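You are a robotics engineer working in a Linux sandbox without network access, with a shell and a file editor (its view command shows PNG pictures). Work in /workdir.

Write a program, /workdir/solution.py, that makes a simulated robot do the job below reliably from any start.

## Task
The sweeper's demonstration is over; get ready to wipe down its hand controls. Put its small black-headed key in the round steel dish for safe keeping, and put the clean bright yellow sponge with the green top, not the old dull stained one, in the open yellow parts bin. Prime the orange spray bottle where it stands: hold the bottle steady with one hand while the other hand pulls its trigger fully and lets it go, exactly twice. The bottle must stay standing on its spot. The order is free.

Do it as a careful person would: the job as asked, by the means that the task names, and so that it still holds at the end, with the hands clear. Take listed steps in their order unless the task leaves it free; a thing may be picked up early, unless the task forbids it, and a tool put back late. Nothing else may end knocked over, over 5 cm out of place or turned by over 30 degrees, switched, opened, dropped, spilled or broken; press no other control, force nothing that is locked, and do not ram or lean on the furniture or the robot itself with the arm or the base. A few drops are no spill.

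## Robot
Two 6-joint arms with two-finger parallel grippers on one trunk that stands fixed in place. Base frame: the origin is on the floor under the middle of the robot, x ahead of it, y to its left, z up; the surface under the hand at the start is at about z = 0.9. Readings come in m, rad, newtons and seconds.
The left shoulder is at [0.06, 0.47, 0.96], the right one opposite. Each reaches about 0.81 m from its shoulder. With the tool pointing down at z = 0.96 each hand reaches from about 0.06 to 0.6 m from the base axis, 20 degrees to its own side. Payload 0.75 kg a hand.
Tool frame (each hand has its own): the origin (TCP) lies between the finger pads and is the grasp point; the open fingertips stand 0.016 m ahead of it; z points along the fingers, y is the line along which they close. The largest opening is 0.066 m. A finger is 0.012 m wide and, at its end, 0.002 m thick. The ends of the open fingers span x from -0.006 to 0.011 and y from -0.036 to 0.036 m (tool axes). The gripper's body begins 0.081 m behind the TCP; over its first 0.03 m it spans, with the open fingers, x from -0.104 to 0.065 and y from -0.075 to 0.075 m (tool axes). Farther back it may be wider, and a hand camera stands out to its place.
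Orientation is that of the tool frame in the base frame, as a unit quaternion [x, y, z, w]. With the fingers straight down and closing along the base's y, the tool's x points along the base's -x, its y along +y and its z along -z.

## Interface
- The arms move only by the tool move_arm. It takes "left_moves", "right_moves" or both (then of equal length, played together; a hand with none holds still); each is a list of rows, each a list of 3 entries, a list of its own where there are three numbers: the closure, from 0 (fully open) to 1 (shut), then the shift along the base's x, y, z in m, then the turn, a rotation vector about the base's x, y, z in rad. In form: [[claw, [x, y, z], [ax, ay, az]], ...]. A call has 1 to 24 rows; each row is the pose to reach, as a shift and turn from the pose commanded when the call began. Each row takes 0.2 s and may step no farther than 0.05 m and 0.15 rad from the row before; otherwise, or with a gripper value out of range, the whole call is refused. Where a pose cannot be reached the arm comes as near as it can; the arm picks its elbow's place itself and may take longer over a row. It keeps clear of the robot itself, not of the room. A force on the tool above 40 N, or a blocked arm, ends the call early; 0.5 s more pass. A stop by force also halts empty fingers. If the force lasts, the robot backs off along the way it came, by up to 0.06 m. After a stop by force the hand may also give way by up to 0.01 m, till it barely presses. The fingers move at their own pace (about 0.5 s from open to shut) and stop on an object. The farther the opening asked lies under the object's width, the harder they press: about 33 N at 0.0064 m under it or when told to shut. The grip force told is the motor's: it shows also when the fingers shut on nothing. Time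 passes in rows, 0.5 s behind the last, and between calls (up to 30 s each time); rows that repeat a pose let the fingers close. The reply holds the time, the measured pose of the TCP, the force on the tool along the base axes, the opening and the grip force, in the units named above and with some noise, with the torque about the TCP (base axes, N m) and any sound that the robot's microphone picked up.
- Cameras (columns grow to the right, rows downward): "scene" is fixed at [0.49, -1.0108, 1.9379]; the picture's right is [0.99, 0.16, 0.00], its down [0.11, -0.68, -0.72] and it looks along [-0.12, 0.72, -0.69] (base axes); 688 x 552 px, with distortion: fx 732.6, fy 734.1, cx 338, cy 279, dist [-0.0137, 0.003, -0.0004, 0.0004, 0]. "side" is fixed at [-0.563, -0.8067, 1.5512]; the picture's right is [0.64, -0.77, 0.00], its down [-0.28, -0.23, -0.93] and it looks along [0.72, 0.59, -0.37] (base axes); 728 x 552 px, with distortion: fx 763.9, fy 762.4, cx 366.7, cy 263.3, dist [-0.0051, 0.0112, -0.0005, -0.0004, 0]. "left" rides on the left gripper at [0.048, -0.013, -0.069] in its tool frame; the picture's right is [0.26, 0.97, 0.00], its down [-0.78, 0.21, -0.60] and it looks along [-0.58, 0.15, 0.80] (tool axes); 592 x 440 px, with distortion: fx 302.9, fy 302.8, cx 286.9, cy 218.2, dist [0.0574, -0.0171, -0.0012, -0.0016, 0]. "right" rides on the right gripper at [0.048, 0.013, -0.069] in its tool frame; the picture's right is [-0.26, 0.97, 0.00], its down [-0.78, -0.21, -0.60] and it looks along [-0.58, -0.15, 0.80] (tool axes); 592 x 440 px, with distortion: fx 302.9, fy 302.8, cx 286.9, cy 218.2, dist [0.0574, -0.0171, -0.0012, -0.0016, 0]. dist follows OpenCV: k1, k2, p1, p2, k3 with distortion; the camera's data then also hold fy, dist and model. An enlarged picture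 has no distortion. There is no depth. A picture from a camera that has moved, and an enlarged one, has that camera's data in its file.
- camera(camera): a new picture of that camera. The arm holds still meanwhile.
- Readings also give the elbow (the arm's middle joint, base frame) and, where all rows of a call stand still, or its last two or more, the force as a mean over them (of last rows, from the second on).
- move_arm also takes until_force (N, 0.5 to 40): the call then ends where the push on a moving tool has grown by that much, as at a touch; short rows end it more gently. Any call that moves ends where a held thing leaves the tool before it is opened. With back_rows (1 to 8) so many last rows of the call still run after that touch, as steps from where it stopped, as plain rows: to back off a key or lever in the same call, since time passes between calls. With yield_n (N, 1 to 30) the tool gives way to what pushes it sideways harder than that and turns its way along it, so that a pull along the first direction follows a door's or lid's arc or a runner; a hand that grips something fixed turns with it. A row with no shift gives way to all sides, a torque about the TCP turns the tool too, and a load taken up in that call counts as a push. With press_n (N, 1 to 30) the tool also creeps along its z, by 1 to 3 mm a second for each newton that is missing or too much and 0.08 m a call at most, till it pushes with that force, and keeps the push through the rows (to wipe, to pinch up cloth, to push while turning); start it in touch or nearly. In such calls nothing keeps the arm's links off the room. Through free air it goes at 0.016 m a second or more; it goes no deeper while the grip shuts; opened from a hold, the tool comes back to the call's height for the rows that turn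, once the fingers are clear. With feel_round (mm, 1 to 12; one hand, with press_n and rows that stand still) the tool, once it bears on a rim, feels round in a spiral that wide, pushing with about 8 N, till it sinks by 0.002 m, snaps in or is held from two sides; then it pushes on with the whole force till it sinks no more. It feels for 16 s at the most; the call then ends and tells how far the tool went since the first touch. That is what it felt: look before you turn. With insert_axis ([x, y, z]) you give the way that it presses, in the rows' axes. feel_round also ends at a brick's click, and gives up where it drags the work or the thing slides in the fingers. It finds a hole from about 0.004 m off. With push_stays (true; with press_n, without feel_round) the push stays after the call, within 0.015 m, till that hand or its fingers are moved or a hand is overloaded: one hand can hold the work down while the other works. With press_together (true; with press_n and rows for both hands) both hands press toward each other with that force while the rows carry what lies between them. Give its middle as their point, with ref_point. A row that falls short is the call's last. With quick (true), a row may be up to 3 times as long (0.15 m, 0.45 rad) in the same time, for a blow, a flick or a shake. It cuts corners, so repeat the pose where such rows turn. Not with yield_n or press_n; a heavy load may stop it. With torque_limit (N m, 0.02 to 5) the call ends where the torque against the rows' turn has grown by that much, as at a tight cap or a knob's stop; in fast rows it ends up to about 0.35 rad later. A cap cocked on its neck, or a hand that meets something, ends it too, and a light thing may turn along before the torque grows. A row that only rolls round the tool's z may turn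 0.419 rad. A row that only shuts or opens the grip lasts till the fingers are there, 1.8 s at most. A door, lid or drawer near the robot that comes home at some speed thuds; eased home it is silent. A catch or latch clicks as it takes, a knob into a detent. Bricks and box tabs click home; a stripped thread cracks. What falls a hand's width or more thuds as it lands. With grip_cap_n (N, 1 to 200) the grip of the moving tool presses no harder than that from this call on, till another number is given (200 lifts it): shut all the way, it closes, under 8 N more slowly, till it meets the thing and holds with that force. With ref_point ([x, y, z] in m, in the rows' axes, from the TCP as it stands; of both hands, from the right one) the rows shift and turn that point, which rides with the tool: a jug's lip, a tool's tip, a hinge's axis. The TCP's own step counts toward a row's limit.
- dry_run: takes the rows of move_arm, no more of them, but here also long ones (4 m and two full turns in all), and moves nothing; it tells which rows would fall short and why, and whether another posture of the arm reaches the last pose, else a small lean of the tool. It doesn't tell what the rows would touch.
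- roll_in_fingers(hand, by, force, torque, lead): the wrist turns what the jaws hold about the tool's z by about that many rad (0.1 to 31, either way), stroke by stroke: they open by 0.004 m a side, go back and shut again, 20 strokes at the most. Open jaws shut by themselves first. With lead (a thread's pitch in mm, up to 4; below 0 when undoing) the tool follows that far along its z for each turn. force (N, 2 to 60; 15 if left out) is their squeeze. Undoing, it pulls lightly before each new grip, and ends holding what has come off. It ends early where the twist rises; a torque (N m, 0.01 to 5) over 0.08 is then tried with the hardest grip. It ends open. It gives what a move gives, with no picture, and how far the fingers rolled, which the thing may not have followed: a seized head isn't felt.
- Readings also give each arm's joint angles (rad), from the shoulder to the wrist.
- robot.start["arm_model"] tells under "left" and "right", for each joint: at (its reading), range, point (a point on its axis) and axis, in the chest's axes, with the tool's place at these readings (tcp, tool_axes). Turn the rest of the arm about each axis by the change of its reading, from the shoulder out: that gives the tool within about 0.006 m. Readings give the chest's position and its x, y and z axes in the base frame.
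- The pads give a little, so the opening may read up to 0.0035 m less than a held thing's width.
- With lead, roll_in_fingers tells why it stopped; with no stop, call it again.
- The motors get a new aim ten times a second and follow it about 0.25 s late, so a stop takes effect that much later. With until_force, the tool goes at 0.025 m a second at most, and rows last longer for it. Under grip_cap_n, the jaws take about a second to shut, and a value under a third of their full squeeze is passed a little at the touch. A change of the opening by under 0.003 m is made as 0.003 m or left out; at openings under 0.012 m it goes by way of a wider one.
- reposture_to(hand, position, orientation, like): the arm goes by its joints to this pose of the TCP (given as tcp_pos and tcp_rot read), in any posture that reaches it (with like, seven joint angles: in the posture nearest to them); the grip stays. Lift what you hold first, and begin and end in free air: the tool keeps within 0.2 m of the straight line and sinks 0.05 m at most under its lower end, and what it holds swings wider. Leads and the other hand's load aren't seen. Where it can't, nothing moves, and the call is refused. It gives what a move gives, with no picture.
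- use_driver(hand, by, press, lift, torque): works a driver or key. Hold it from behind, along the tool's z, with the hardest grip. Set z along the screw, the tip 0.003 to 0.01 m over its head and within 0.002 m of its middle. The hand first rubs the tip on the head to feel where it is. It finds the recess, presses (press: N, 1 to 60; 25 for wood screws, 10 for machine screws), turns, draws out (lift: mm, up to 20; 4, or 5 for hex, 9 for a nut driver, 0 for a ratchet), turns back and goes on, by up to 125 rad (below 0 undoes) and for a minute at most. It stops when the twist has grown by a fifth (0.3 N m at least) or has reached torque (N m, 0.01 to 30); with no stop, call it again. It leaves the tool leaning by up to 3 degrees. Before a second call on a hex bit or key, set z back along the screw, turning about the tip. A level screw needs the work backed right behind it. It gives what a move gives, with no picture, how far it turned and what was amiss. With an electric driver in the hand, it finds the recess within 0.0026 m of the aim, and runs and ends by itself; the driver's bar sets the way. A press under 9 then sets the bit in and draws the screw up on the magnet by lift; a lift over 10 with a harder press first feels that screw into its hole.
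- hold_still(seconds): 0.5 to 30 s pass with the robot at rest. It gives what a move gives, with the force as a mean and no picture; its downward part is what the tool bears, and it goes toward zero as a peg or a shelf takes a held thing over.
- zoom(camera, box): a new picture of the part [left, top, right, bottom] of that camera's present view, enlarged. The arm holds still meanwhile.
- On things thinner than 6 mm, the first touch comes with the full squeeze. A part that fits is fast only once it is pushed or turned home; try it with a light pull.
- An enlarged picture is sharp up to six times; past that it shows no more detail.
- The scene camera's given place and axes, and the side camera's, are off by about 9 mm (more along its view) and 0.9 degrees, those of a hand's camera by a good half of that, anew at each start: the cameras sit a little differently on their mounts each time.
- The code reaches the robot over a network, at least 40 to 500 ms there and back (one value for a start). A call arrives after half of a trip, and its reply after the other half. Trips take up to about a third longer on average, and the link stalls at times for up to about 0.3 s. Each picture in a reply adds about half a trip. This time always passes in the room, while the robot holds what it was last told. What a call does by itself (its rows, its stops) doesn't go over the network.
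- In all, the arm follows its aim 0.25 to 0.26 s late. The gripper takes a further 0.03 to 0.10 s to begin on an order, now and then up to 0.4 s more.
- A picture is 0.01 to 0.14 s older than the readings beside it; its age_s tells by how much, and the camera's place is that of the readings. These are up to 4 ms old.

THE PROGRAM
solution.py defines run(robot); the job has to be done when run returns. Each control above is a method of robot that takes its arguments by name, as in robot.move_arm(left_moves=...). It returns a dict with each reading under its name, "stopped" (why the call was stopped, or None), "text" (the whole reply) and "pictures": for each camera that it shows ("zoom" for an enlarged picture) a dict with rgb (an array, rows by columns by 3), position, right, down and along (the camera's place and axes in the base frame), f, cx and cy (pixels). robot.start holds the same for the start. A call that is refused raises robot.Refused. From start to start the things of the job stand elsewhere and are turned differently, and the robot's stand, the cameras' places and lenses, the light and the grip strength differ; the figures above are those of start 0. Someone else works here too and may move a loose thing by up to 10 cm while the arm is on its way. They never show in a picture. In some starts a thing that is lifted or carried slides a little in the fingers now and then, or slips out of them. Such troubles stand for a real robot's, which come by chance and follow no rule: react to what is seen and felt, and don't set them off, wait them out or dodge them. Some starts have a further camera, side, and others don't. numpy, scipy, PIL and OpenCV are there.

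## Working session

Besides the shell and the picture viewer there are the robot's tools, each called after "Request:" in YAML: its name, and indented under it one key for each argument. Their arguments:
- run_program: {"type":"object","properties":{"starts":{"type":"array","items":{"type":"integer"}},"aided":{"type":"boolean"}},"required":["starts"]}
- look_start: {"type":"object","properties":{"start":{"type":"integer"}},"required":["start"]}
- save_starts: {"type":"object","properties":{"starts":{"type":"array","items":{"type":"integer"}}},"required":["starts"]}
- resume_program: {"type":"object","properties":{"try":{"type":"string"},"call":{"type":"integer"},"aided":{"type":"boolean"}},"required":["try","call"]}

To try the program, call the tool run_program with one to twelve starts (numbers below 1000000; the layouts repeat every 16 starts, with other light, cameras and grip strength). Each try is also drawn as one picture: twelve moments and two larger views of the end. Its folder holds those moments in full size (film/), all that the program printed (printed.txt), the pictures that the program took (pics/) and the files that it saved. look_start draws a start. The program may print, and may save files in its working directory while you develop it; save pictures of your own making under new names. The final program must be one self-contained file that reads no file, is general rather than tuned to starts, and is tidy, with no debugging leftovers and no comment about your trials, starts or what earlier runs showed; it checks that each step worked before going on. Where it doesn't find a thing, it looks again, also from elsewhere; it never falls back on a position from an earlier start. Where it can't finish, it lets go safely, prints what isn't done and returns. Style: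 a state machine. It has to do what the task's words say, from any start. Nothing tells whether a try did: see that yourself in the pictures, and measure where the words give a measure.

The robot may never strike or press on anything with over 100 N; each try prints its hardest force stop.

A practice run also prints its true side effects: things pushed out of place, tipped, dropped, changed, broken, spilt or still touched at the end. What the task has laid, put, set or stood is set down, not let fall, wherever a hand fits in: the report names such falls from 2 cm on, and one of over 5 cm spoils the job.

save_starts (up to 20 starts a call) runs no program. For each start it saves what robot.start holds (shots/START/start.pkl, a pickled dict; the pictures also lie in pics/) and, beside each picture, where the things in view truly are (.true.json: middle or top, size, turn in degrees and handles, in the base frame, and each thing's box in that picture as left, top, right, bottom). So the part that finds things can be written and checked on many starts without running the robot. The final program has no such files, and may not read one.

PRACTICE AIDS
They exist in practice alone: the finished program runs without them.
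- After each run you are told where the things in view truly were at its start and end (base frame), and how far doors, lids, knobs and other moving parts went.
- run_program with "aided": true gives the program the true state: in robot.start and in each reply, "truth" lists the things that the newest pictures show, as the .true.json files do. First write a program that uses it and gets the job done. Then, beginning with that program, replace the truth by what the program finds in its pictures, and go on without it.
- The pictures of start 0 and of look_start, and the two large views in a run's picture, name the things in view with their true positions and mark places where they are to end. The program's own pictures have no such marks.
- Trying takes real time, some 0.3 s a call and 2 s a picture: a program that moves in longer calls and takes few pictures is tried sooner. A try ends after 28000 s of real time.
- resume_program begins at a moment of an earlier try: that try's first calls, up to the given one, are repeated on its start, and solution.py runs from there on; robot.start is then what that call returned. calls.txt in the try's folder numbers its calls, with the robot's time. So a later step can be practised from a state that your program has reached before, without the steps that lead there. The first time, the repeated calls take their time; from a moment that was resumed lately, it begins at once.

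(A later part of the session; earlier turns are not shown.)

```bash
cd /workdir && cat src/60_hand.py src/70_rig.py
```

```text
# ---------------------------------------------------------------- moving the hands

DEAD_BAND = np.array([0.005, 0.044, 0.017, 0.005, 0.005, 0.005])
SAG = np.array([0.0, 0.019, 0.007, 0.0, 0.0, 0.0])
ARM_ERROR = np.array([1.2 * DEG] * 3 + [2.8 * DEG] * 3 + [4 * MM] * 3)
ARM_DRIFT = np.array([0.2 * DEG] * 3 + [0.35 * DEG] * 3 + [3.5 * MM] * 3)
LIFT = -np.eye(6)[1]
ROUTE_MARGIN = 0.035
CLUTTER_HEIGHT = 0.03
FINGER_ALLOWANCE = 0.006


class Setback(Exception):
    """A step did not work out."""


def crowding(clearance, margin):
    """The cost of less clearance than is wished for."""
    return 4 * np.maximum(1 - clearance / margin, 0) ** 2


class Hand:
    """One arm. It is steered by where it is believed to be, not by where it is read to be."""

    def __init__(self, side, rig):
        self.side, self.rig, self.atlas = side, rig, rig.atlas
        self.atlas.put(side, np.zeros(9), ARM_ERROR)
        self.reading = self.width = self.squeeze = None
        self.opening = FULL_OPENING         # as last ordered
        self.play = np.zeros(6)             # where each joint's order lies in its dead band
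        self.mount_fix = np.eye(4)          # from the given place of its camera to the true one
        self.load = []                      # what it holds, as a solid in the tool frame

    def note(self, reply):
        reading = np.delete(reply[f'{self.side}_joint angles'], 2) * JOINT_SIGNS[self.side]
        if self.reading is not None:
            self.atlas.loosen(self.side, ARM_DRIFT * np.sqrt(np.linalg.norm(reading - self.reading)))
        self.reading = reading
        self.width, self.squeeze = reply[f'{self.side}_gripper_width'], reply[f'{self.side}_grip_force']

    @property
    def joints(self):
        return self.reading + self.atlas[self.side][:6]

    @property
    def pose(self):
        return self.frames(self.joints)[0]

    def frames(self, joints):
        return [shifted(pose, self.atlas[self.side][6:]) for pose in forward(self.side, joints)]

    def joints_for(self, pose):
        return solve(self.side, shifted(pose, -self.atlas[self.side][6:]))

    def above(self, pose, height):
        """The pose lifted by the shoulder alone, which is in reach whenever the pose is."""
        radius = np.linalg.norm((pose[..., :3, 3] - SHOULDER[self.side])[..., :2], axis=-1, keepdims=True)
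        return self.frames(self.joints_for(pose) + LIFT * height / radius)[0]

    def slopes(self):
        return np.hstack([joint_motions(self.side, self.joints), np.eye(6)[:, :3]])

    def correction(self):
        """Turns the given frame of a picture from this hand into the believed one."""
        return self.pose @ self.mount_fix @ inverse(forward(self.side, self.reading)[0])

    def solid(self):
        tool, forearm = self.frames(self.joints)
        return posed(tool, fingers(self.width) + HAND_BODY + self.load) + posed(forearm, FOREARM_BODY)

    # Planning

    def clearance(self, joints, opening=FULL_OPENING, touching=(), floor=-1.0):
        """How far the arm stays from the things and from the other arm at each of these joint positions.

        The fingers and their load may touch the things named, and come down to the floor, a height over the table.
        """
        tool, forearm = self.frames(joints)
        body = np.concatenate([carry(tool, HAND_SKIN), carry(forearm, FOREARM_SKIN)], 1)
        tips = carry(tool, np.vstack([finger_skin(opening)] + [skin([part], 0.01) for part in self.load]))
        return np.minimum.reduce([self.rig.distance(body, self), body[..., 2].min(1) - TABLE_Z - CLUTTER_HEIGHT,
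                                  self.rig.distance(tips, self, touching) + FINGER_ALLOWANCE,
                                  tips[..., 2].min(1) - TABLE_Z - floor])

    def ranked(self, stages, costs, margin, count=1, **conditions):
        """The best candidates as (cost, index); each stage holds a tool pose for every candidate."""
        joints = self.joints_for(np.array(stages))
        costs = costs + awkwardness(joints).max(0)
        feasible = (spare(joints).min(0) > 0.02) & (np.ptp(joints, axis=0).max(-1) < 1.5) & np.isfinite(costs)
        order = [index for index in np.argsort(costs) if feasible[index]]
        found = []
        for first in range(0, len(order), 30):
            chunk = order[first:first + 30]
            if len(found) >= count and costs[chunk[0]] > found[count - 1][0]:
                break
            clear = np.min([self.clearance(stage[chunk], **conditions) for stage in joints], 0)
            found += [(costs[k] + crowding(c, margin), k) for k, c in zip(chunk, clear) if c > margin / 4]
            found.sort()
        return found[:count]

    def choose(self, stages, costs, margin, **conditions):
        for _, index in self.ranked(stages, costs, margin, **conditions):
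            return index
        raise Setback(f'the {self.side} hand finds no room to work')

    def paced(self, waypoints):
        """Joint positions from here through the waypoints, a row apart."""
        path = [self.joints]
        for goal in waypoints:
            if abs(goal - path[-1]).max() > 0:
                poses = self.frames(np.linspace(path[-1], goal, 11))[0]
                shift = np.linalg.norm(np.diff(poses[:, :3, 3], axis=0), axis=1).max()
                swing = np.linalg.norm(turn_vector(poses[1:, :3, :3] @ inverse(poses[:-1])[:, :3, :3]), axis=1).max()
                rows = int(max(10 * shift / 0.03, 10 * swing / 0.11, abs(goal - path[-1]).max() / 0.12)) + 1
                path.extend(np.linspace(path[-1], goal, rows + 1)[1:])

    def route(self, goal):
        """The lowest of several routes to the joint positions that keeps clear of everything."""
        routes = [(first + last + 2 * len(via), [self.joints + first * LIFT, *via, goal + last * LIFT, goal])
                  for first, last in itertools.product((0, 0.07, 0.15, 0.28, 0.5), repeat=2) for via in ([], [REST])]
        least_lack, best = 0.012, None
        for _, waypoints in sorted(routes, key=lambda route: route[0]):
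            path = self.paced(waypoints)
            clear = self.clearance(path, self.width, floor=0.02)
            tcp = self.frames(path)[0][:, :3, 3]
            near_ends = np.minimum(*[clear[k] + 0.25 * np.linalg.norm(tcp - tcp[k], axis=1) for k in (0, -1)])
            lack = (np.minimum(near_ends - 2 * MM, ROUTE_MARGIN) - clear).max()
            if lack < least_lack:
                least_lack, best = lack, path
            if lack <= 0:
                break
        if best is None:
            raise Setback(f'the {self.side} hand has no clear route')
        return best[1:]

    def line(self, poses, pace):
        """The joint positions along straight lines through the poses, a pace apart."""
        steps = [self.pose]
        for pose in poses:
            start, way = steps[-1], gap(steps[-1], pose)
            rows = int(max(np.linalg.norm(way[:3]) / pace, np.linalg.norm(way[3:]) / (6 * pace))) + 1
            steps += [moved(start, way * k / rows) for k in range(1, rows + 1)]
        path = self.joints_for(np.array(steps))
        if spare(path).min() < -0.2 or abs(np.diff(path, axis=0)).max() > 1:
            raise Setback(f'the {self.side} hand cannot reach its goal')
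        return path[1:]

    # Moving

    def follow(self, path, opening=None):
        """Passes through the joint positions, a row for each, changing the opening evenly on the way."""
        path = np.array(path) - self.atlas[self.side][:6]
        openings = np.linspace(self.opening, self.opening if opening is None else opening, len(path) + 1)[1:]
        for first in range(0, len(path), 18):
            self.send(path[first:first + 18], openings[first:first + 18])

    def send(self, path, openings):
        """One call. Each order leads its joint by half the dead band, in the way that the joint is to turn."""
        play, anchor, rows = self.play, self.reading, []
        order = self.reading + play - SAG
        start = forward(self.side, order)[0]
        for joints, opening in zip(path, openings):
            moving = abs(joints - anchor) > 0.0012
            play = np.where(moving, np.sign(joints - anchor) * DEAD_BAND / 2, play)
            anchor = np.where(moving, joints, anchor)
            step = gap(forward(self.side, order)[0], forward(self.side, joints + play - SAG)[0])
            count = int(max(np.linalg.norm(step[:3]) / 0.047, np.linalg.norm(step[3:]) / 0.14)) + 1
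            for order in np.linspace(order, joints + play - SAG, count + 1)[1:]:
                change = gap(start, forward(self.side, order)[0])
                rows.append([closure(opening), change[:3].tolist(), change[3:].tolist()])
        self.opening = openings[-1]
        self.play_rows(rows[:24])
        self.play = np.clip(play + path[-1] - self.reading, -DEAD_BAND / 2, DEAD_BAND / 2)

    def play_rows(self, rows, **options):
        stopped = self.rig.call('move_arm', **{f'{self.side}_moves': rows}, **options)['stopped']
        if stopped:
            self.play = SAG
            raise Setback(f'the {self.side} hand was {stopped}')

    def travel(self, pose):
        self.follow(self.route(self.joints_for(pose)))

    def slide(self, *poses, pace=0.012, opening=None):
        self.follow(self.line(poses, pace), opening)

    def settle(self, pose, tolerance=2 * MM, pace=0.012, tries=5):
        """Slides to the pose and corrects what the soft joints leave over."""
        for _ in range(tries):
            miss = gap(np.eye(4), inverse(self.pose) @ pose)
            aside = np.linalg.norm(miss[:2])
            if aside > 7 * MM or abs(miss[2]) > 2 * tolerance or np.linalg.norm(miss[3:]) > 3 * DEG:
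                self.slide(pose, pace=pace)
            elif aside > tolerance:
                self.nudge(miss)
            else:
                break

    def nudge(self, miss):
        """A small step in the tool's axes, by the waist and the wrist alone, which have the least friction."""
        free, weights = [0, 3, 4, 5], np.array([1, 1, 0.3, 0.03, 0.03, 0.03])
        slopes = np.array([gap(np.eye(4), inverse(self.pose) @ self.frames(self.joints + MM * step)[0]) / MM
                           for step in np.eye(6)[free]])
        joints = self.joints
        joints[free] += np.linalg.lstsq((slopes * weights).T, miss * weights, rcond=None)[0]
        self.follow([joints])

    def rise(self, height):
        self.follow(self.paced([self.joints_for(self.above(self.pose, height))])[1:])

    def grip(self, opening, force=200):
        """Opens or shuts the fingers where the hand stands, with that force at the most."""
        self.opening = opening
        self.play_rows([[closure(opening), [0, 0, 0], [0, 0, 0]]] * 2, grip_cap_n=force)


def closure(opening):
    return float(np.clip(1 - opening / FULL_OPENING, 0, 1))


# ---------------------------------------------------------------- the robot and what it knows of the room

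CAMERA_ERROR = np.array([10 * MM] * 3 + [0.7 * DEG] * 3)
PICTURE_ERROR = np.array([0.6 * MM] * 3 + [0.2 * DEG] * 3)
SHAPE_ERROR = np.array([0.5 * MM, 0.5 * MM, 0.7 * DEG, 0.7 * MM, 0.5 * DEG, 0.5 * DEG])
CAMERA_AT = np.array([0.048, 0.0, -0.069])
CAMERA_CLEAR_RAY = np.array([-np.sin(21 * DEG), 0.0, np.cos(21 * DEG)])
LOOKOUTS = ((0.45, 0.35), (0.42, 0.15), (0.45, -0.02), (0.62, 0.1), (0.62, 0.35))


def own_motions(pose):
    """Small shifts of a frame and turns about its origin, as columns of a shift and a turn about the origin."""
    return np.hstack([np.eye(6)[:, :3], turns_about([pose[:3, 3]] * 3, np.eye(3))])


class Rig:
    """The hands, the cameras, and the map of the things."""

    def __init__(self, robot):
        self.robot, self.atlas, self.shapes, self.clicks = robot, Atlas(), {}, 0
        self.hands = {side: Hand(side, self) for side in SHOULDER}
        self.fixed_cameras = [camera for camera in robot.start['pictures'] if camera not in self.hands]
        for camera in self.fixed_cameras:
            self.atlas.put(camera, np.zeros(6), CAMERA_ERROR)
        for hand in self.hands.values():
            hand.note(robot.start)

    def call(self, control, **arguments):
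        try:
            reply = getattr(self.robot, control)(**arguments)
        except self.robot.Refused as refusal:
            raise Setback(f'{control} was refused ({refusal})')
        for hand in self.hands.values():
            if f'{hand.side}_joint angles' in reply:
                hand.note(reply)
        self.clicks += str(reply.get('heard')).count('click')
        return reply

    def take_clicks(self):
        """How many clicks were heard since this was last asked."""
        clicks, self.clicks = self.clicks, 0
        return clicks

    def picture(self, camera):
        return self.call('camera', camera=camera)['pictures'][camera]

    def view(self, camera, picture=None):
        view = View(picture or self.picture(camera), camera)
        self.aim(view)
        for hand in self.hands.values():
            if camera == hand.side:
                view.block(posed(hand.pose, fingers(hand.width) + hand.load))
            else:
                view.block(hand.solid(), rim=3)
        return view

    def aim(self, view):
        """Puts the view's camera where it is believed to be."""
        if view.camera in self.hands:
            hand = self.hands[view.camera]
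            view.pose, view.slopes = hand.correction() @ view.given, hand.slopes()
        else:
            view.pose, view.slopes = moved(view.given, self.atlas[view.camera]), own_motions(view.given)
        view.doubt = self.atlas.doubt({view.camera: view.slopes})

    def relative_slopes(self, view, name):
        motion = motion_at(standing(self.atlas[name])[:3, 3])
        return {name: np.eye(6)[:, :3], view.camera: -motion @ view.slopes}

    def learn(self, view, name, sighting):
        """Adds a sighting to the map, unless it disagrees with it; a convincing one is then entered anew."""
        shape, origin = sighting.shape, standing(sighting.spot)[:3, 3]
        shake = motion_at(origin) @ own_motions(view.pose) * PICTURE_ERROR
        stretch = motion_at(origin)[:, :3] @ (origin - view.pose[:3, 3]) * 0.01
        blur = np.linalg.inv(np.eye(6) + sighting.information @ (
            shake @ shake.T + np.outer(stretch, stretch) + np.diag(SHAPE_ERROR ** 2)))
        for limit in (40, np.inf) if convincing(sighting) else (25,):
            if limit == np.inf or self.shapes.get(name) is not shape:
                self.shapes[name] = shape
                self.atlas.put(name, sighting.spot[:3], (0.1, 0.1, 1.0))
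            miss = sighting.spot - np.append(self.atlas[name], np.zeros(3))
            miss[2] = wrap(miss[2], shape.period) if shape.period else 0
            pull = sighting.information @ miss + sighting.pull
            if self.atlas.update(self.relative_slopes(view, name), blur @ sighting.information, blur @ pull, limit):
                self.aim(view)
                return True
        return False

    def forget(self, name):
        self.shapes.pop(name, None)
        self.atlas.forget(name)

    def frame_of(self, name):
        return standing(self.atlas[name])

    def distance(self, points, hand, ignored=()):
        """The least distance of each row of points from the mapped things and from the other arm."""
        solids = [(shape.field, self.frame_of(name)) for name, shape in self.shapes.items()
                  if shape.field and name not in ignored]
        for other in self.hands.values():
            if other is not hand:
                solids += zip(ARM_FIELDS, other.frames(other.joints))
        return np.min([field.nearest(pose, points) for field, pose in solids], 0)

    def refit(self, view, name):
        """Looks for a mapped thing where it is believed to be; also tells how much of it should be in sight."""
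        shape, spot = self.shapes[name], self.atlas[name]
        in_sight = view.shows(np.vstack(shape.at(spot)[0])).mean()
        if in_sight < 0.1:
            return None, in_sight
        spread = np.sqrt(np.trace(self.atlas.doubt(self.relative_slopes(view, name))[:2, :2]))
        return match(view, shape, spot, min(0.01 + 2.5 * spread, 0.06), spot[2]), in_sight

    def closer(self, view, shape, place):
        """An enlarged view of a small thing at the place, or the view itself if it shows enough."""
        middle = np.append(place[:2], TABLE_Z)
        pixels = shape.extent * view.f / view.local(middle)[2]
        if pixels > 60:
            return view
        half = max(2.2 * pixels, 55)
        centre = np.clip(view.project(middle), half, view.size - half)
        window = [int(value) for value in (*(centre - half), *(centre + half))]
        return self.view(view.camera, self.call('zoom', camera=view.camera, box=window)['pictures']['zoom'])

    def seek(self, view, name):
        """Searches the whole view for a thing and maps it; tells whether it was found."""
        for shape in THINGS[name]:
            for sighting in search(view, shape)[:3]:
                source = view
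                if shape.marker and sighting.score > 0.3:
                    source = self.closer(view, shape, sighting.spot)
                    sighting = match(source, shape, sighting.spot, shape.extent / 2)
                if convincing(sighting):
                    self.learn(source, name, sighting)
                    self.aim(view)
                    return True
        return False

    def study(self, view, wanted=()):
        """Brings the map up to date from a view, the nearest things first. Gives the names of those seen."""
        def remoteness(name):
            if name not in self.shapes:
                return np.inf
            return np.linalg.norm(view.local(np.append(self.atlas[name][:2], TABLE_Z + self.shapes[name].middle)))

        seen = set()
        for name in sorted(THINGS, key=remoteness):
            sighting, in_sight = self.refit(view, name) if name in self.shapes else (None, 1.0)
            missed = name in wanted or name in FIXTURES and in_sight > 0.5
            if plausible(sighting) and self.learn(view, name, sighting) or missed and self.seek(view, name):
                seen.add(name)
                if name in FIXTURES:
                    view.block(sum(self.shapes[name].at(self.atlas[name]), []), rim=0)
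        return seen

    def look(self, camera, *wanted):
        return self.study(self.view(camera), wanted)

    def watch(self, hand, name, cameras=()):
        """Looks at a thing that the hand is closing in on; it has to be about where it was."""
        before = inverse(hand.pose) @ self.frame_of(name)
        if not any(name in self.look(camera, name) for camera in (hand.side, *cameras)):
            raise Setback(f'the {name} is not to be seen')
        change = gap(before, inverse(hand.pose) @ self.frame_of(name))
        if np.linalg.norm(change[:3]) > 0.02 or np.linalg.norm(change[3:]) > 12 * DEG:
            raise Setback(f'the {name} is not where it was')

    def face(self, hand, target, distance):
        """Takes the hand to where its camera sees a point from about that distance."""
        ahead = np.arctan2(*(target - SHOULDER[hand.side])[1::-1])
        azimuth, dip, roll, scale = grid(ahead + np.arange(-60, 61, 30) * DEG, np.arange(30, 91, 10) * DEG,
                                         np.arange(-90, 91, 30) * DEG, (1.0, 1.2, 1.5))
        turns = tool_turn(azimuth, dip, roll)
        rays = turns @ CAMERA_CLEAR_RAY
        eyes = target - distance * scale[:, None] * rays
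        sight_lines = target + (eyes - target)[:, None] * np.linspace(0.3, 1, 12)[:, None]
        costs = 2 * (scale - 1) + 2 * (1 + rays[:, 2]) + crowding(self.distance(sight_lines, hand), 0.03)
        poses = frame(turns, eyes - turns @ CAMERA_AT)
        hand.travel(poses[hand.choose([poses], costs, ROUTE_MARGIN + 0.01, floor=0.02)])

    def visit(self, hand, name):
        """Looks at a mapped thing from close by; tells whether it was seen."""
        for _ in range(2):
            shape, before = self.shapes[name], self.atlas[name]
            self.face(hand, np.append(before[:2], TABLE_Z + shape.middle), 0.14 + 0.9 * shape.extent)
            if name not in self.look(hand.side, name):
                return False
            if np.linalg.norm(self.atlas[name][:2] - before[:2]) < 0.04:
                break
        return True

    def find(self, hand, name, hints=()):
        """Gets a thing before the hand's camera: by the map, by the fixed cameras or by going over the table."""
        if name in self.shapes and self.visit(hand, name):
            return
        for camera in self.fixed_cameras:
            if name in self.look(camera, name) and self.visit(hand, name):
                return
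        side = np.sign(SHOULDER[hand.side][1])
        for x, y in [*hints, *((x, side * y) for x, y in LOOKOUTS)]:
            self.face(hand, np.array([x, y, TABLE_Z]), 0.42)
            if name in self.look(hand.side, name) and self.visit(hand, name):
                return
        raise Setback(f'the {name} was not found')

    def calibrate(self, hand):
        """Finds out how the hand's camera sits on its mount; tells whether the fingers showed well enough."""
        views, openings = [], []
        for opening in (0.03, FULL_OPENING):
            hand.grip(opening)
            picture = self.picture(hand.side)
            views.append(View(picture, correction=inverse(forward(hand.side, hand.reading)[0])))
            openings.append(hand.width)
        given = views[0].pose
        mount, support = fit_mount(views, openings)
        hand.mount_fix = mount @ inverse(given)
        if support > 0.6:
            self.study(self.view(hand.side, picture))
        return support > 0.6
```

```bash
cd /workdir && cat src/85_priming.py src/90_job.py dev/harness.py build.sh
```

```text
# ---------------------------------------------------------------- priming the bottle

class Priming:
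    """One hand holds the bottle under its neck. The other comes from the side, with one finger behind the
    collar and one before the trigger, and pulls by shutting. Poses are kept in the bottle's frame."""
    goal = 'the bottle is primed by two full pulls'
    PULLS = 2
    STANDOFF, GAP = 0.075, 0.028
    COLLAR_RADIUS, TRIGGER_FRONT, TRIGGER_STROKE = 16.5 * MM, 46.5 * MM, 12 * MM

    def __init__(self, rig):
        self.rig, self.done, self.setbacks, self.pulls = rig, False, 0, 0
        self.holder = self.puller = self.hold = self.straddle = None
        self.engaged = []       # the hands that are at the bottle

    def on_bottle(self, pose):
        return self.rig.frame_of('bottle') @ pose

    def straddles(self):
        side, skew, dip, roll = grid((-1, 1), np.arange(-30, 31, 6) * DEG, np.arange(0, 19, 6) * DEG, (0, np.pi))
        turns = tool_turn(side * (np.pi / 2 + skew), dip, roll)
        front = self.TRIGGER_FRONT * np.cos(skew) + 6 * MM * abs(np.sin(skew))
        depth = 7 * MM + np.maximum(0, -self.TRIGGER_FRONT * np.sin(skew))
        middle = (front - self.COLLAR_RADIUS) / 2 + 1 * MM
        poses = tip_at(turns, middle * np.cos(skew) - depth * np.sin(skew),
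                       side * (middle * np.sin(skew) + depth * np.cos(skew)), 211 * MM - depth * np.tan(dip))
        under_head = HEAD_FIELD.nearest(np.eye(4), carry(poses, finger_skin(FULL_OPENING)))
        return poses, ((skew - 14 * DEG) / 0.4) ** 2 + (dip / 0.6) ** 2 + crowding(under_head, 0.009)

    def holds(self):
        azimuth, dip, roll, height = grid(np.arange(0, 360, 10) * DEG, np.arange(0, 31, 10) * DEG, (0, np.pi),
                                          np.array([150, 162, 174, 184]) * MM)
        poses = frame(tool_turn(azimuth, dip, roll), np.outer(height, UP))
        poses = backed(poses, 4 * MM)
        ovalness = ramp(height, 0.18, 0.14)
        tips = carry(poses, finger_skin(0.034))
        by_trigger = TRIGGER_FIELD.nearest(np.eye(4), tips)
        return poses, 5 * ovalness * np.sin(azimuth) ** 2 + (dip / 0.7) ** 2 + crowding(by_trigger, 0.015)

    def plan(self):
        """Picks the hands and their poses."""
        (straddles, straddle_costs), (holds, hold_costs) = self.straddles(), self.holds()

        def shortlist(hand, poses, costs, count):
            stages = [backed(self.on_bottle(poses), back) for back in (0, self.STANDOFF / 2, self.STANDOFF)]
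            return hand.ranked(stages, costs, 0.025, count, touching=['bottle'])

        puller_skin = np.vstack([HAND_SKIN, finger_skin(FULL_OPENING)])
        best = (np.inf,)
        for holder, puller in itertools.permutations(self.rig.hands.values()):
            pulling = shortlist(puller, straddles, straddle_costs, 25)
            for hold_cost, hold in shortlist(holder, holds, hold_costs, 150) if pulling else ():
                costs, index = map(np.array, zip(*pulling))
                if hold_cost + costs[0] >= best[0]:
                    break
                apart = np.minimum(*[ARM_FIELDS[0].nearest(holds[hold], carry(backed(straddles[index], back), puller_skin))
                                     for back in (0, self.STANDOFF / 2)])
                costs = np.where(apart > 0.008, hold_cost + costs + crowding(apart, 0.032), np.inf)
                if costs.min() < best[0]:
                    best = (costs.min(), holder, puller, holds[hold], straddles[index[costs.argmin()]])
        if len(best) == 1:
            raise Setback('the hands find no room at the bottle')
        _, self.holder, self.puller, self.hold, self.straddle = best

    def stand_by(self, hand, pose):
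        hand.grip(FULL_OPENING)
        hand.travel(backed(self.on_bottle(pose), self.STANDOFF))
        self.rig.watch(hand, 'bottle')

    def take_hold(self):
        hand = self.holder
        self.rig.take_clicks()
        self.stand_by(self.puller, self.straddle)
        self.stand_by(hand, self.hold)
        self.engaged = [hand]
        hand.settle(backed(self.on_bottle(self.hold), 0.03), 3 * MM)
        self.rig.watch(hand, 'bottle')
        hand.settle(self.on_bottle(self.hold), 1.5 * MM, pace=0.008)
        hand.grip(0.0, 20)
        self.check_hold()
        self.rig.atlas.loosen('bottle', (2 * MM, 2 * MM, 3 * DEG))

    def check_hold(self):
        if not (0.022 < self.holder.width < 0.055 and self.holder.squeeze > 8):
            raise Setback('the bottle is not held')

    def reach_trigger(self):
        hand = self.puller
        self.rig.watch(hand, 'bottle')
        self.engaged = [hand, self.holder]
        for tolerance in (3 * MM, 1.2 * MM):
            hand.settle(backed(self.on_bottle(self.straddle), self.GAP), tolerance)
            self.rig.watch(hand, 'bottle')
        hand.settle(self.on_bottle(self.straddle), 1.5 * MM, pace=0.005)
        self.rig.watch(hand, 'bottle')
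        hand.settle(self.on_bottle(self.straddle), 2 * MM, pace=0.005, tries=2)
        self.check_hold()

    def follow_trigger(self, share):
        """Shifts the hand by a share of the trigger's stroke, so that shutting leaves the bottle unmoved."""
        self.puller.nudge(np.eye(6)[1] * -np.sign(self.straddle[0, 1]) * share * self.TRIGGER_STROKE)

    def pull(self):
        """Shuts on the trigger. A pull that has begun is carried through, since it counts once it has clicked."""
        hand = self.puller
        with suppress(Setback):
            self.follow_trigger(0.5)
        for _ in range(3):
            with suppress(Setback):
                hand.grip(0.0, 28)
                break
        home = 0.044 < hand.width < 0.055 and hand.squeeze > 12
        self.pulls += max(self.rig.take_clicks(), home)
        if not home:
            raise Setback('the trigger was not pulled home')

    def release(self):
        """Opens, and draws the fingers back from the trigger."""
        hand = self.puller
        hand.grip(FULL_OPENING)
        self.follow_trigger(-0.5)
        hand.slide(backed(self.on_bottle(self.straddle), self.GAP), pace=0.006)

    def let_go(self):
        """The hands leave the bottle the way they came, the one at the trigger first."""
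        while self.engaged:
            hand = self.engaged[0]
            hand.grip(FULL_OPENING)
            pose = self.on_bottle(self.hold if hand is self.holder else self.straddle)
            hand.slide(backed(pose, self.STANDOFF), pace=0.008)
            self.engaged.pop(0)


# ---------------------------------------------------------------- the job

class State(Enum):
    SURVEY = auto()
    CALIBRATE = auto()
    CHOOSE = auto()
    FIND = auto()
    PICK = auto()
    CARRY = auto()
    SET_DOWN = auto()
    PLAN_PRIMING = auto()
    HOLD_BOTTLE = auto()
    REACH_TRIGGER = auto()
    PULL = auto()
    RELEASE = auto()
    LET_GO = auto()
    RECOVER = auto()
    FINISH = auto()
    DONE = auto()


class Job:
    """Each state is the method of its name, which returns the next state. A Setback leads to RECOVER."""
    PATIENCE = 7

    def __init__(self, robot):
        self.rig = Rig(robot)
        self.priming = Priming(self.rig)
        self.chores = [KeyErrand(self.rig), SpongeErrand(self.rig), self.priming]
        self.chore = None

    def run(self):
        state = State.SURVEY
        while state is not State.DONE:
            state = self.step(state)

    def step(self, state):
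        try:
            return getattr(self, state.name.lower())()
        except Setback as setback:
            print(f'{state.name}: {setback}')
            self.chore.setbacks += 1
            return State.RECOVER if self.chore.setbacks < 2 * self.PATIENCE else State.CHOOSE

    def survey(self):
        for camera in self.rig.fixed_cameras:
            self.rig.study(self.rig.view(camera, self.rig.robot.start['pictures'][camera]), ['sponge'])
        return State.CALIBRATE

    def calibrate(self):
        for hand in self.rig.hands.values():
            if not self.rig.calibrate(hand):
                print('calibration failed')
        return State.CHOOSE

    def choose(self):
        self.chore = next((c for c in self.chores if not c.done and c.setbacks < self.PATIENCE), None)
        if self.chore is None:
            return State.FINISH
        return State.PLAN_PRIMING if self.chore is self.priming else State.FIND

    def rest(self, *hands):
        for hand in hands:
            if abs(hand.joints - REST).max() > 0.2:
                hand.follow(hand.route(REST))

    def find(self):
        """Looks into the container, and for the thing if it is not there."""
        rig, errand = self.rig, self.chore
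        hand = errand.hand = rig.hands['left' if errand.thing == 'key' else 'right']
        hand.grip(FULL_OPENING)
        if 'bottle' not in rig.shapes:
            rig.find(hand, 'bottle')
        rig.find(hand, errand.container)
        if errand.lies_inside(rig.view(hand.side)):
            errand.done = True
            self.rest(hand)
            return State.CHOOSE
        rig.find(hand, errand.thing, errand.hints)
        return State.PICK

    def pick(self):
        self.chore.pick()
        return State.CARRY

    def carry(self):
        self.chore.carry_over()
        return State.SET_DOWN

    def set_down(self):
        self.chore.set_down()
        return State.FIND

    def plan_priming(self):
        for hand in self.rig.hands.values():
            hand.grip(FULL_OPENING)
            self.rig.find(hand, 'bottle')
            self.rest(hand)
        self.priming.plan()
        return State.HOLD_BOTTLE

    def hold_bottle(self):
        self.priming.take_hold()
        return State.REACH_TRIGGER

    def reach_trigger(self):
        self.priming.reach_trigger()
        return State.PULL

    def pull(self):
        self.priming.pull()
        return State.RELEASE

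    def release(self):
        self.priming.release()
        return State.REACH_TRIGGER if self.priming.pulls < Priming.PULLS else State.LET_GO

    def let_go(self):
        self.priming.done = self.priming.pulls == Priming.PULLS
        self.priming.let_go()
        self.rest(*self.rig.hands.values())
        return State.CHOOSE

    def recover(self):
        if self.chore is self.priming:
            return State.LET_GO
        errand, hand = self.chore, self.chore.hand
        if hand.load and errand.holding():
            if errand.setbacks < self.PATIENCE:
                return State.CARRY
            errand.put_back()
        if hand.load:
            errand.hints, hand.load = [hand.pose[:2, 3]], []
        hand.grip(FULL_OPENING)
        if hand.pose[2, 3] < TABLE_Z + 0.08:
            hand.rise(0.05)
        return State.CHOOSE

    def finish(self):
        for chore in self.chores:
            print(f'{"Done" if chore.done else "NOT DONE"}: {chore.goal}.')
        return State.DONE


def run(robot):
    Job(robot).run()


# ================= development harness
import pickle, time, traceback
_trace = open('trace.txt', 'w', buffering=1)
def _t(*a): print(*a, file=_trace)
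class _Rec:
    def __init__(s, robot):
        s.r, s.start, s.Refused, s.log, s.n, s.clock, s.fmax, s.last = robot, robot.start, robot.Refused, [], 0, 0, 0, robot.start
    def __getattr__(s, n):
        def f(**k):
            r = getattr(s.r, n)(**k); s.n += 1; s.clock = r.get('clock', s.clock); s.last = r
            s.log.append((n, k, {a: b for a, b in r.items() if a != 'pictures'}))
            if n == 'move_arm':
                side = 'left' if 'left_moves' in k else 'right'; F = np.linalg.norm(r[side + '_force']); s.fmax = max(s.fmax, F)
                extra = [l for l in r['text'].split('\n') if any(w in l for w in ('sound', 'short', 'heard', 'near', 'clear'))]
                _t('  #%d %s %d rows tcp %s w %.1f g %.0f F %.0f q %s %s %s' % (s.n, side[0], len(k[side + '_moves']), np.round(r[side + '_tcp_pos'], 3), r[side + '_gripper_width'] * 1000, r[side + '_grip_force'], F, np.round(np.delete(r[side + '_joint angles'], 2) * JOINT_SIGNS[side], 2), ' | '.join(extra), (r['stopped'] or '')[:90]))
            else:
                _t('  #%d %s %s' % (s.n, n, k.get('camera', '')), *[(t['centre'], t.get('yaw'), t.get('tilt')) for t in r.get('truth', []) if t['name'] == 'sponge'])
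            return r
        return f
_step, _learn, _study, _refit, _settle, _ranked, _mount = Job.step, Rig.learn, Rig.study, Rig.refit, Hand.settle, Hand.ranked, fit_mount
def step(self, state):
    r = self.rig.robot; _t('== %s %s at call %d, %.0f s' % (state.name, type(self.chore).__name__, r.n, r.clock)); n = self.chore and self.chore.setbacks
    nxt = _step(self, state)
    if nxt is State.RECOVER: _t('!! setback')
    return nxt
def learn(self, view, name, g):
    d = g.spot - np.append(self.atlas[name], [0, 0, 0]) if name in self.shapes else g.spot * 0
    new = name not in self.shapes; _draw(view, g, (0, 255, 255)); ok = _learn(self, view, name, g)
    _t('     %s%s %.2f %.2f %.0f [%.1f %.1f %.1f|%.1f %.1f %.1f] at %.3f %.3f %.0f %s' % (name, ' NEW' * new, g.score, g.seen, g.support, *(d[[0, 1, 3]] * 1000), *(wrap(d[[4, 5, 2]]) / DEG), *g.spot[:2], wrap(g.spot[2]) / DEG, '' if ok else 'GATED'))
    return ok
def _draw(view, g, col):
    if not hasattr(view, 'dbg'):
        view.dbg = np.clip(view.rgb, 0, 255).astype(np.uint8); view.dbg[view.blocked > 0, 2] |= 64
    for p in view.project(outline(view, *g.shape.at(g.spot), 3)[0]): cv2.circle(view.dbg, tuple(int(x) for x in np.clip(np.rint(p), -999, 9999)), 1, col, -1)
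def refit(self, view, name):
    g, s = _refit(self, view, name)
    if s >= 0.1 and not plausible(g):
        _t('     (%s? %s in sight %.2f)' % (name, g and '%.2f %.2f %.0f' % (g.score, g.seen, g.support), s))
        if g: _draw(view, g, (255, 0, 255))
    return g, s
def study(self, view, wanted=()):
    n = self.robot.n; seen = _study(self, view, wanted)
    cv2.imwrite('fit_%03d_%s.jpg' % (n, view.camera), getattr(view, 'dbg', view.rgb.clip(0, 255).astype(np.uint8))[..., ::-1]); return seen
def settle(self, pose, *a, **k):
    _settle(self, pose, *a, **k); _t('     settle miss (tool)', (self.pose[:3, :3].T @ gap(self.pose, pose)[:3] * 1000).round(1))
def ranked(self, stages, costs, margin, count=1, **c):
    t = time.time(); f = _ranked(self, stages, costs, margin, count, **c)
    if f:
        q = self.joints_for(np.array(stages)[:, f[0][1]])
        _t('     plan %s cost %.2f own %.2f clear %s q %s %.1fs' % (self.side, f[0][0], costs[f[0][1]], (self.clearance(q, **c) * 1000).round(), q[0].round(2), time.time() - t))
    else: _t('     plan none')
    return f
def fit_mount(v, o):
    m, s = _mount(v, o); _t('     mount support %.2f' % s); return m, s
Job.step, Rig.learn, Rig.study, Rig.refit, Hand.settle, Hand.ranked = step, learn, study, refit, settle, ranked
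def run(robot):
    r = _Rec(robot); job = Job(r)
    if ONLY: job.chores = [job.chores[k] for k in ONLY]; Job.PATIENCE = 2
    try: job.run()
    finally:
        print('max force %.0f' % r.fmax, 'heard', [(i + 1, l[2]['heard']) for i, l in enumerate(r.log) if 'heard' in l[2]]); pickle.dump(r.log, open('log.pkl', 'wb'))
#!/bin/bash
cd /workdir; cat src/[0-9]*.py > solution.py; cp solution.py dev/sol.py
if [ "$1" = dev ]; then cat dev/harness.py >> solution.py; echo "ONLY = [$2]" >> solution.py; fi
```

```bash
cd /workdir && cat src/30_vision.py
```

```text
# ---------------------------------------------------------------- pictures

class View:
    """A picture freed of distortion, with its camera's frame and what is in doubt about that frame."""

    def __init__(self, picture, camera=None, correction=np.eye(4)):
        self.camera, self.f, self.centre = camera, picture['f'], np.array([picture['cx'], picture['cy']])
        rgb = np.ascontiguousarray(picture['rgb'])
        self.size = np.array(rgb.shape[1::-1])
        if picture.get('dist') is not None:
            lens = np.array([[self.f, 0, self.centre[0]], [0, picture.get('fy', self.f), self.centre[1]], [0, 0, 1]])
            pinhole = lens.copy()
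            pinhole[1, 1] = self.f
            maps = cv2.initUndistortRectifyMap(lens, np.asarray(picture['dist'], float), None, pinhole,
                                               rgb.shape[1::-1], cv2.CV_32FC1)
            rgb = cv2.remap(rgb, *maps, cv2.INTER_LINEAR, borderMode=cv2.BORDER_REPLICATE)
        self.rgb = cv2.GaussianBlur(rgb.astype(np.float32) + 1, (0, 0), 0.8)
        axes = np.column_stack([picture['right'], picture['down'], picture['along']])
        self.given = frame(Rotation.from_matrix(axes).as_matrix(), picture['position'])
        self.pose = correction @ self.given
        self.slopes = None      # how the camera's errors move it
        self.doubt = None       # the covariance of that motion
        self.blocked = np.zeros(rgb.shape[:2], np.uint8)
        self.colours = {}

    def local(self, points):
        return (points - self.pose[:3, 3]) @ self.pose[:3, :3]

    def project(self, points):
        local = self.local(points)
        return self.centre + self.f * local[..., :2] / np.maximum(local[..., 2:], 0.01)

    def gradient(self, points, normals):
        """The shift in pixels along each normal for a metre's shift of its point."""
        local = self.local(points)
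        slope = np.column_stack([normals, -(normals * local[:, :2]).sum(1) / local[:, 2]])
        return self.f / local[:, 2:] * slope @ self.pose[:3, :3].T

    def on_level(self, pixel, z):
        """Where the pixel's ray comes down to the height z; None if it doesn't."""
        ray = self.pose[:3, :3] @ np.append((pixel - self.centre) / self.f, 1)
        length = (z - self.pose[2, 3]) / ray[2]
        return self.pose[:3, 3] + length * ray if length > 0 else None

    def shows(self, points):
        pixels = self.project(points)
        index = np.clip(pixels, 0, self.size - 1).astype(int)
        within = ((pixels > 4) & (pixels < self.size - 5)).all(1) & (self.local(points)[:, 2] > 0.02)
        return within & (self.blocked[index[:, 1], index[:, 0]] == 0)

    def stamp(self, parts, covers=()):
        """The silhouette of a solid, less that of its covers."""
        mask = np.zeros_like(self.blocked)
        for value, solid in ((1, parts), (0, covers)):
            for part in solid:
                if self.local(part)[:, 2].min() > 0.005:
                    fill(mask, self.project(part), value)
        return mask

    def block(self, parts, rim=5):
        """Marks what a solid hides."""
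        self.blocked |= cv2.dilate(self.stamp(parts), np.ones((2 * rim + 1, 2 * rim + 1), np.uint8))

    def colour(self, test):
        if test not in self.colours:
            self.colours[test] = test(*np.moveaxis(self.rgb, -1, 0)).astype(np.float32)
        return self.colours[test]


def fill(image, pixels, value=1):
    hull = cv2.convexHull(np.clip(pixels, -4000, 4000).astype(np.float32))
    cv2.fillConvexPoly(image, np.rint(hull * 8).astype(np.int32), value, shift=3)


def sample(image, pixels):
    pixels = pixels.astype(np.float32)
    return cv2.remap(image, pixels[..., 0], pixels[..., 1], cv2.INTER_LINEAR, borderMode=cv2.BORDER_REPLICATE)


def saturation(r, g, b):
    high, low = np.maximum(np.maximum(r, g), b), np.minimum(np.minimum(r, g), b)
    return (high - low) / (high + low + 20)


def wood(r, g, b):
    return (abs(g / r - 0.78) < 0.1) & (abs(b / g - 0.7) < 0.13) & (r > 60)


def of_wood(values, r, g, b, usual):
    """The median of the values over the table top's pixels."""
    top = wood(r, g, b)
    return np.median(values[top]) if top.mean() > 0.03 else usual


def orange(r, g, b):
    return ramp(g / r, 0.67, 0.57) * ramp(g / r, 0.2, 0.28) * ramp(b / r, 0.5, 0.38) * ramp(r, 25, 50)


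def yellow(r, g, b):
    return ramp(g / r, 0.62, 0.7) * ramp(g / r, 1.1, 1.0) * ramp(b / g, 0.56, 0.44) * ramp(r, 30, 50)


def green(r, g, b):
    return ramp(g / r, 1.1, 1.35) * ramp(g / b, 1.1, 1.3) * ramp(g, 20, 35)


def blue(r, g, b):
    return ramp(b / r, 1.6, 2.2) * ramp(b / g, 1.25, 1.5) * ramp(b, 25, 45)


def dark(r, g, b):
    return ramp(np.maximum(np.maximum(r, g), b), 90, 35)


def unseen(r, g, b):
    """Black may be a part of the robot, so it says nothing on what lies behind it."""
    return (np.maximum(np.maximum(r, g), b) < 62) & (saturation(r, g, b) < 0.13)


def grey(r, g, b):
    level = saturation(r, g, b)
    return ramp(level / of_wood(level, r, g, b, 0.25), 0.7, 0.35)


def steel(r, g, b):
    return grey(r, g, b) * ramp(g, 30, 50)


def black(r, g, b):
    return ramp(r / of_wood(r, r, g, b, 150), 0.7, 0.5) * ramp(saturation(r, g, b), 0.2, 0.12)


# ---------------------------------------------------------------- fitting shapes to pictures

@dataclass(eq=False)
class Shape:
    """A thing as it rests on the table, in its own frame."""
    colour: object          # the colour of the parts
    parts: list
    period: float           # it looks the same after this turn; 0 if it is round
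    covers: tuple = ()      # parts of other colours
    marker: object = None   # the colour by which it is first spotted, if that is another one
    field: Field = None     # of all that a hand must keep clear of
    lopsided: bool = False  # its ends differ in a way that matters to its outline alone
    least_fill: float = 0.8
    least_score: float = 0.6

    def __post_init__(self):
        corners = np.vstack(self.parts)
        self.middle, self.extent = corners[:, 2].mean(), np.ptp(corners, axis=0).max()

    def at(self, spot):
        pose = standing(spot)
        return posed(pose, self.parts), posed(pose, self.covers)


@dataclass
class Sighting:
    shape: Shape
    spot: np.ndarray         # x, y, yaw, and how far it seems raised and leant
    information: np.ndarray  # what the edges tell of those six numbers
    pull: np.ndarray         # where the edges alone would draw them, weighted by that information
    score: float             # how much of the outline in sight lies on an edge of the right colour
    seen: float              # how much of the outline is in sight
    support: float           # the length of those edges, in pixels


def outline(view, parts, covers=(), spacing=4.0):
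    """Points on the edge of a solid's silhouette, and their outward normals in the picture."""
    hulls = []
    for part in (*parts, *covers):
        pixels = np.clip(view.project(part), -4000, 4000)
        order = cv2.convexHull(pixels.astype(np.float32), returnPoints=False)[:, 0]
        sides = np.roll(pixels[order], -1, 0) - pixels[order]
        lengths = np.linalg.norm(sides, axis=1) + 1e-9
        hulls.append((part[order], pixels[order], lengths, sides[:, ::-1] * [1, -1] / lengths[:, None]))
    points, normals = [], []
    for k, (corners, _, lengths, outward) in enumerate(hulls[:len(parts)]):
        ends = np.cumsum(lengths)
        along = np.arange(spacing / 2, ends[-1], spacing)
        side = np.searchsorted(ends, along)
        share = ((ends[side] - along) / lengths[side])[:, None]
        spots = corners[side] * share + np.roll(corners, -1, 0)[side] * (1 - share)
        beside = view.project(spots) + 1.5 * outward[side]
        free = np.ones(len(spots), bool)
        for _, pixels, _, others in hulls[:k] + hulls[k + 1:]:
            free &= (beside @ others.T - (pixels * others).sum(1)).max(1) > 0
        points.append(spots[free])
        normals.append(outward[side][free])
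    return np.vstack(points), np.vstack(normals)


def nearest_edges(view, colour, pixels, normals, reach):
    """How far out along each normal the colour ends, and whether it clearly ends there."""
    steps = np.arange(-reach - 2, reach + 2.1, 0.5 if reach < 10 else 1.0)
    width = 4 if reach < 10 else 3
    line = pixels[:, None] + steps[:, None] * normals[:, None]
    sums = np.cumsum(np.pad(sample(view.colour(colour), line), ((0, 0), (1, 0))), 1)
    drop = (2 * sums[:, width:-width] - sums[:, :-2 * width] - sums[:, 2 * width:]) / width
    places = (steps[width - 1:-width] + steps[width:len(steps) - width + 1]) / 2
    best = (drop * (1 - 0.4 * abs(places) / reach)).argmax(1)
    offset, clear = places[best], drop[np.arange(len(best)), best] > 0.3
    edge = pixels + offset[:, None] * normals
    clear &= sample(view.blocked, (edge + 2 * normals)[None])[0] == 0
    if reach < 6:
        across = sample(view.rgb, edge[:, None] + np.linspace(-3, 3, 13)[:, None] * normals[:, None])
        change = across[:, 0] - across[:, -1]
        share = ((across - across[:, -1:]) @ change[..., None])[..., 0] / ((change ** 2).sum(1)[:, None] + 1)
        offset = offset + np.clip(np.clip(share, 0, 1).sum(1) / 2 - 3.25, -1.5, 1.5)
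    return offset, clear


def robust_step(slopes, misses, noise, spread, prior, off_prior):
    """One Gauss-Newton step that discounts misses beyond the spread; gives it and its information matrix."""
    step, information = np.zeros(len(prior)), prior
    for width in (3 * spread, 1.5 * spread, spread, spread):
        weights = 1 / (1 + ((misses - slopes @ step) / width) ** 2) ** 2 / noise ** 2
        information = slopes.T * weights @ slopes + prior
        step = np.linalg.solve(information, slopes.T @ (weights * misses) - prior @ off_prior)
    return step, information


def stencil(view, parts, covers, scale, corner, size):
    """A solid's silhouette (1) and a band around it (-1), in a scaled window of the picture."""
    inside, covered = np.zeros(size[::-1], np.uint8), np.zeros(size[::-1], np.uint8)
    for image, solid in ((inside, parts), (covered, covers)):
        for part in solid:
            fill(image, (view.project(part) - corner + 0.5) * scale - 0.5)
    band = cv2.dilate(inside, cv2.getStructuringElement(cv2.MORPH_ELLIPSE, (11, 11)))
    return (2.0 * inside - band).astype(np.float32) * (1 - covered)


def evidence(view, shape, scale, corner, size):
    """In the same window: 1 where the picture has the shape's colour, -1 where not, 0 where it can't tell."""
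    image = 2 * view.colour(shape.colour) - 1
    if shape.marker is not black:
        image = np.where((image < 0) & (view.colour(unseen) > 0), -0.15, image)
    image = (image * (1 - view.blocked)).astype(np.float32)
    if scale < 0.8:
        image = cv2.GaussianBlur(image, (0, 0), 0.4 / scale)
    return cv2.warpAffine(image, np.column_stack([scale * np.eye(2), (0.5 - corner) * scale - 0.5]), tuple(size))


def rough_matches(view, shape, spots, radius):
    """For each spot, the shift of the silhouette in the picture that suits best: (merit, spot, shift)."""
    depth = view.local(np.append(spots[0][:2], TABLE_Z + shape.middle))[2]
    solids = [shape.at(spot) for spot in spots]
    pixels = view.project(np.vstack([np.vstack(parts) for parts, _ in solids]))
    slack = min(radius * view.f / max(depth, 0.05), 150)
    low, high = np.maximum(pixels.min(0), -slack), np.minimum(pixels.max(0), view.size + slack)
    if (high - low < 4).any():
        return []
    scale = min(1.5, 60 / np.sqrt(np.prod(high - low)))
    corner, size, pad = low - 6 / scale, ((high - low) * scale).astype(int) + 12, int(slack * scale) + 1
    field = evidence(view, shape, scale, corner - pad / scale, size + 2 * pad)
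    away = np.hypot(*np.mgrid[-pad:pad + 1, -pad:pad + 1]) / pad
    matches = []
    for spot, (parts, covers) in zip(spots, solids):
        pattern = stencil(view, parts, covers, scale, corner, size)
        merit = cv2.matchTemplate(field, pattern, cv2.TM_CCORR) / (abs(pattern).sum() + 1) - 0.03 * away ** 2
        row, column = np.unravel_index(merit.argmax(), merit.shape)
        matches.append((merit[row, column], spot, (np.array([column, row]) - pad) / scale))
    return matches


def edge_slopes(view, spot, points, normals):
    """How far each edge point moves along its normal with each of the spot's six numbers."""
    slope = view.gradient(points, normals)
    return np.hstack([slope, np.cross(points - standing(spot)[:3, 3], slope)])[:, [0, 1, 5, 2, 3, 4]]


def fit(view, shape, spot, shift, leeway):
    """Pulls the shape's outline onto the picture's edges; leeway is how far x, y and yaw may be off."""
    start = np.concatenate([spot, np.zeros(3)])
    levelling = motion_at(standing(spot)[:3, 3])[3:]
    doubt = levelling @ view.doubt @ levelling.T + np.diag([2 * MM, 0.5 * DEG, 0.5 * DEG]) ** 2
    prior = np.linalg.inv(block_diag(np.diag(leeway) ** 2, doubt))
    extent = min(np.ptp(view.project(np.vstack(shape.at(spot)[0])), axis=0).max(), 400)
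    spacing = np.clip(extent / 40, 1.5, 5)
    points, normals = outline(view, *shape.at(spot), spacing)
    near = (view.local(points)[:, 2] > 0.03) & (abs(view.project(points) + shift - view.size / 2) < view.size / 2).all(1)
    slopes = edge_slopes(view, start, points[near], normals[near])
    spot = start + robust_step(slopes, normals[near] @ shift, 15, 100, prior, np.zeros(6))[0]
    for reach in (*np.maximum(extent * np.array([0.09, 0.07, 0.05, 0.03, 0.02]), 3), 4, 3, 3):
        points, normals = outline(view, *shape.at(spot), spacing)
        in_sight = view.shows(points)
        if in_sight.sum() < 12:
            return None
        points, normals = points[in_sight], normals[in_sight]
        pixels, slopes = view.project(points), edge_slopes(view, spot, points, normals)
        misses, clear = nearest_edges(view, shape.colour, pixels, normals, reach)
        pixels_a_mm = view.f * MM / np.median(view.local(points)[:, 2])
        noise = np.hypot(2.5, 1.2 * pixels_a_mm) * (1 + reach / 8)
        step, information = robust_step(slopes[clear], misses[clear], noise, max(reach / 2.5, 1.5), prior, spot - start)
        spot = spot + step
    on_edge = clear & (abs(misses - slopes @ step) < np.hypot(1.5, 0.6 * pixels_a_mm))
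    inner = (pixels - 2.5 * normals)[None]
    hidden = (sample(view.colour(unseen), inner)[0] > 0.5) & (sample(view.colour(shape.colour), inner)[0] < 0.5)
    hidden &= ~on_edge
    inside = view.stamp(*shape.at(spot)) > view.blocked
    coloured = view.colour(shape.colour)[inside] > 0.5
    filled = coloured.sum() / ((coloured | (view.colour(unseen)[inside] == 0)).sum() + 1)
    strain = spot[3:] @ prior[3:, 3:] @ spot[3:]
    score = on_edge.sum() / ((~hidden).sum() + 1) * min(1, filled / shape.least_fill) ** 2 - 0.01 * max(0, strain - 12)
    return Sighting(shape, spot, information - prior, prior @ (spot - start), score,
                    (~hidden).sum() / len(in_sight), on_edge.sum() * spacing)


def match(view, shape, xy, radius, yaw=None):
    """The best fit of the shape near a place, at any yaw or near the given one; None if there is none."""
    period = shape.period * (2 if shape.lopsided else 1)
    if not period:
        yaws, leeway = [0.0], 1e-3
    elif yaw is None:
        yaws, leeway = np.arange(0, period, 15 * DEG), 0.3
    else:
        yaws, leeway = np.arange(yaw, yaw + period - 1, np.pi), 0.12
    matches = rough_matches(view, shape, [np.append(xy[:2], yaw) for yaw in yaws], radius)
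    tried, sightings = [], []
    for merit, spot, shift in sorted(matches, key=lambda m: -m[0]):
        if len(tried) < 4 and merit > 0.05 and all(abs(wrap(spot[2] - t, period)) > 0.6 for t in tried):
            tried.append(spot[2])
            sighting = fit(view, shape, spot, shift, (radius, radius, leeway))
            if sighting and yaw is not None and shape.period > np.pi and spot[2] != yaw:
                sighting.score -= 0.05 if convincing(sighting) else 1
            sightings.append(sighting)
    return max(filter(None, sightings), key=worth, default=None)


def worth(sighting):
    return sighting.score * min(1.0, 0.4 + sighting.seen)


def convincing(sighting):
    """Whether a sighting can stand by itself."""
    return sighting is not None and sighting.score >= sighting.shape.least_score and sighting.seen >= 0.5


def plausible(sighting):
    """Whether a sighting will do for a thing that was expected there."""
    return sighting is not None and (sighting.score >= sighting.shape.least_score and sighting.seen >= 0.3
                                     or sighting.score >= 0.4 and sighting.support >= 150)


def in_work_zone(place, margin=0.0):
    return all(low - margin < value < high + margin for value, (low, high) in zip(place, WORK_ZONE))


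def candidates(view, shape):
    """Places in the work zone with a patch of the shape's colour and about its size, the likeliest first."""
    mask = ((view.colour(shape.marker or shape.colour) > 0.5) & (view.blocked == 0)).astype(np.uint8)
    mask = cv2.morphologyEx(mask, cv2.MORPH_OPEN, np.ones((3, 3), np.uint8))
    _, _, stats, centres = cv2.connectedComponentsWithStats(mask)
    found = []
    for area, centre in zip(stats[1:, cv2.CC_STAT_AREA], centres[1:]):
        place = view.on_level(centre, TABLE_Z + shape.middle) if area >= 12 else None
        if place is not None and in_work_zone(place, 0.05):
            pixels = view.project(np.vstack(shape.at([*place[:2], 0.8])[0])).astype(np.float32)
            share = area / (cv2.contourArea(cv2.convexHull(pixels)) + 1)
            if 0.15 < share < (1.6 if shape.marker else 4):
                found.append((abs(np.log(share / 0.8)), place))
    return [place for _, place in sorted(found, key=lambda f: f[0])[:6]]


def search(view, shape):
    """The sightings of the shape anywhere in the picture, the best first."""
    sightings = [match(view, shape, place, 0.45 * shape.extent) for place in candidates(view, shape)]
    return sorted((s for s in sightings if s and in_work_zone(s.spot)), key=worth, reverse=True)


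def fit_mount(views, openings):
    """The frame of a hand's camera from views of the fingers, all in the tool frame, and how well it fits."""
    given = views[0].pose
    prior = np.diag(np.array([6 * MM] * 3 + [0.35 * DEG] * 3) ** -2)
    fits = []
    for shift in [np.zeros(3)] + [sign * 8 * MM * axis for axis in np.eye(3) for sign in (1, -1)]:
        change = np.concatenate([shift, np.zeros(3)])
        for reach in (45, 35, 25, 15, 9, 5, 4, 3):
            slopes, misses, count = [], [], 0
            for view, opening in zip(views, openings):
                view.pose = moved(given, change)
                points, normals = outline(view, fingers(opening, [FINGER_END]))
                keep = view.shows(points) & (points[:, 2] > FINGER_END[:, 2].min() + MM)
                points, normals = points[keep], normals[keep]
                offset, clear = nearest_edges(view, dark, view.project(points), normals, reach)
                slope = view.gradient(points, normals)
                slopes.append(-np.hstack([slope, np.cross(points - view.pose[:3, 3], slope)])[clear])
                misses.append(offset[clear])
                count += len(points)
            misses = np.concatenate(misses)
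            change += robust_step(np.vstack(slopes), misses, 2 + reach / 4, max(reach / 2.5, 1), prior, change)[0]
        fits.append((moved(given, change), (abs(misses) < 1.2).sum() / count))
        if fits[-1][1] > 0.8:
            break
    return max(fits, key=lambda f: f[1])
```

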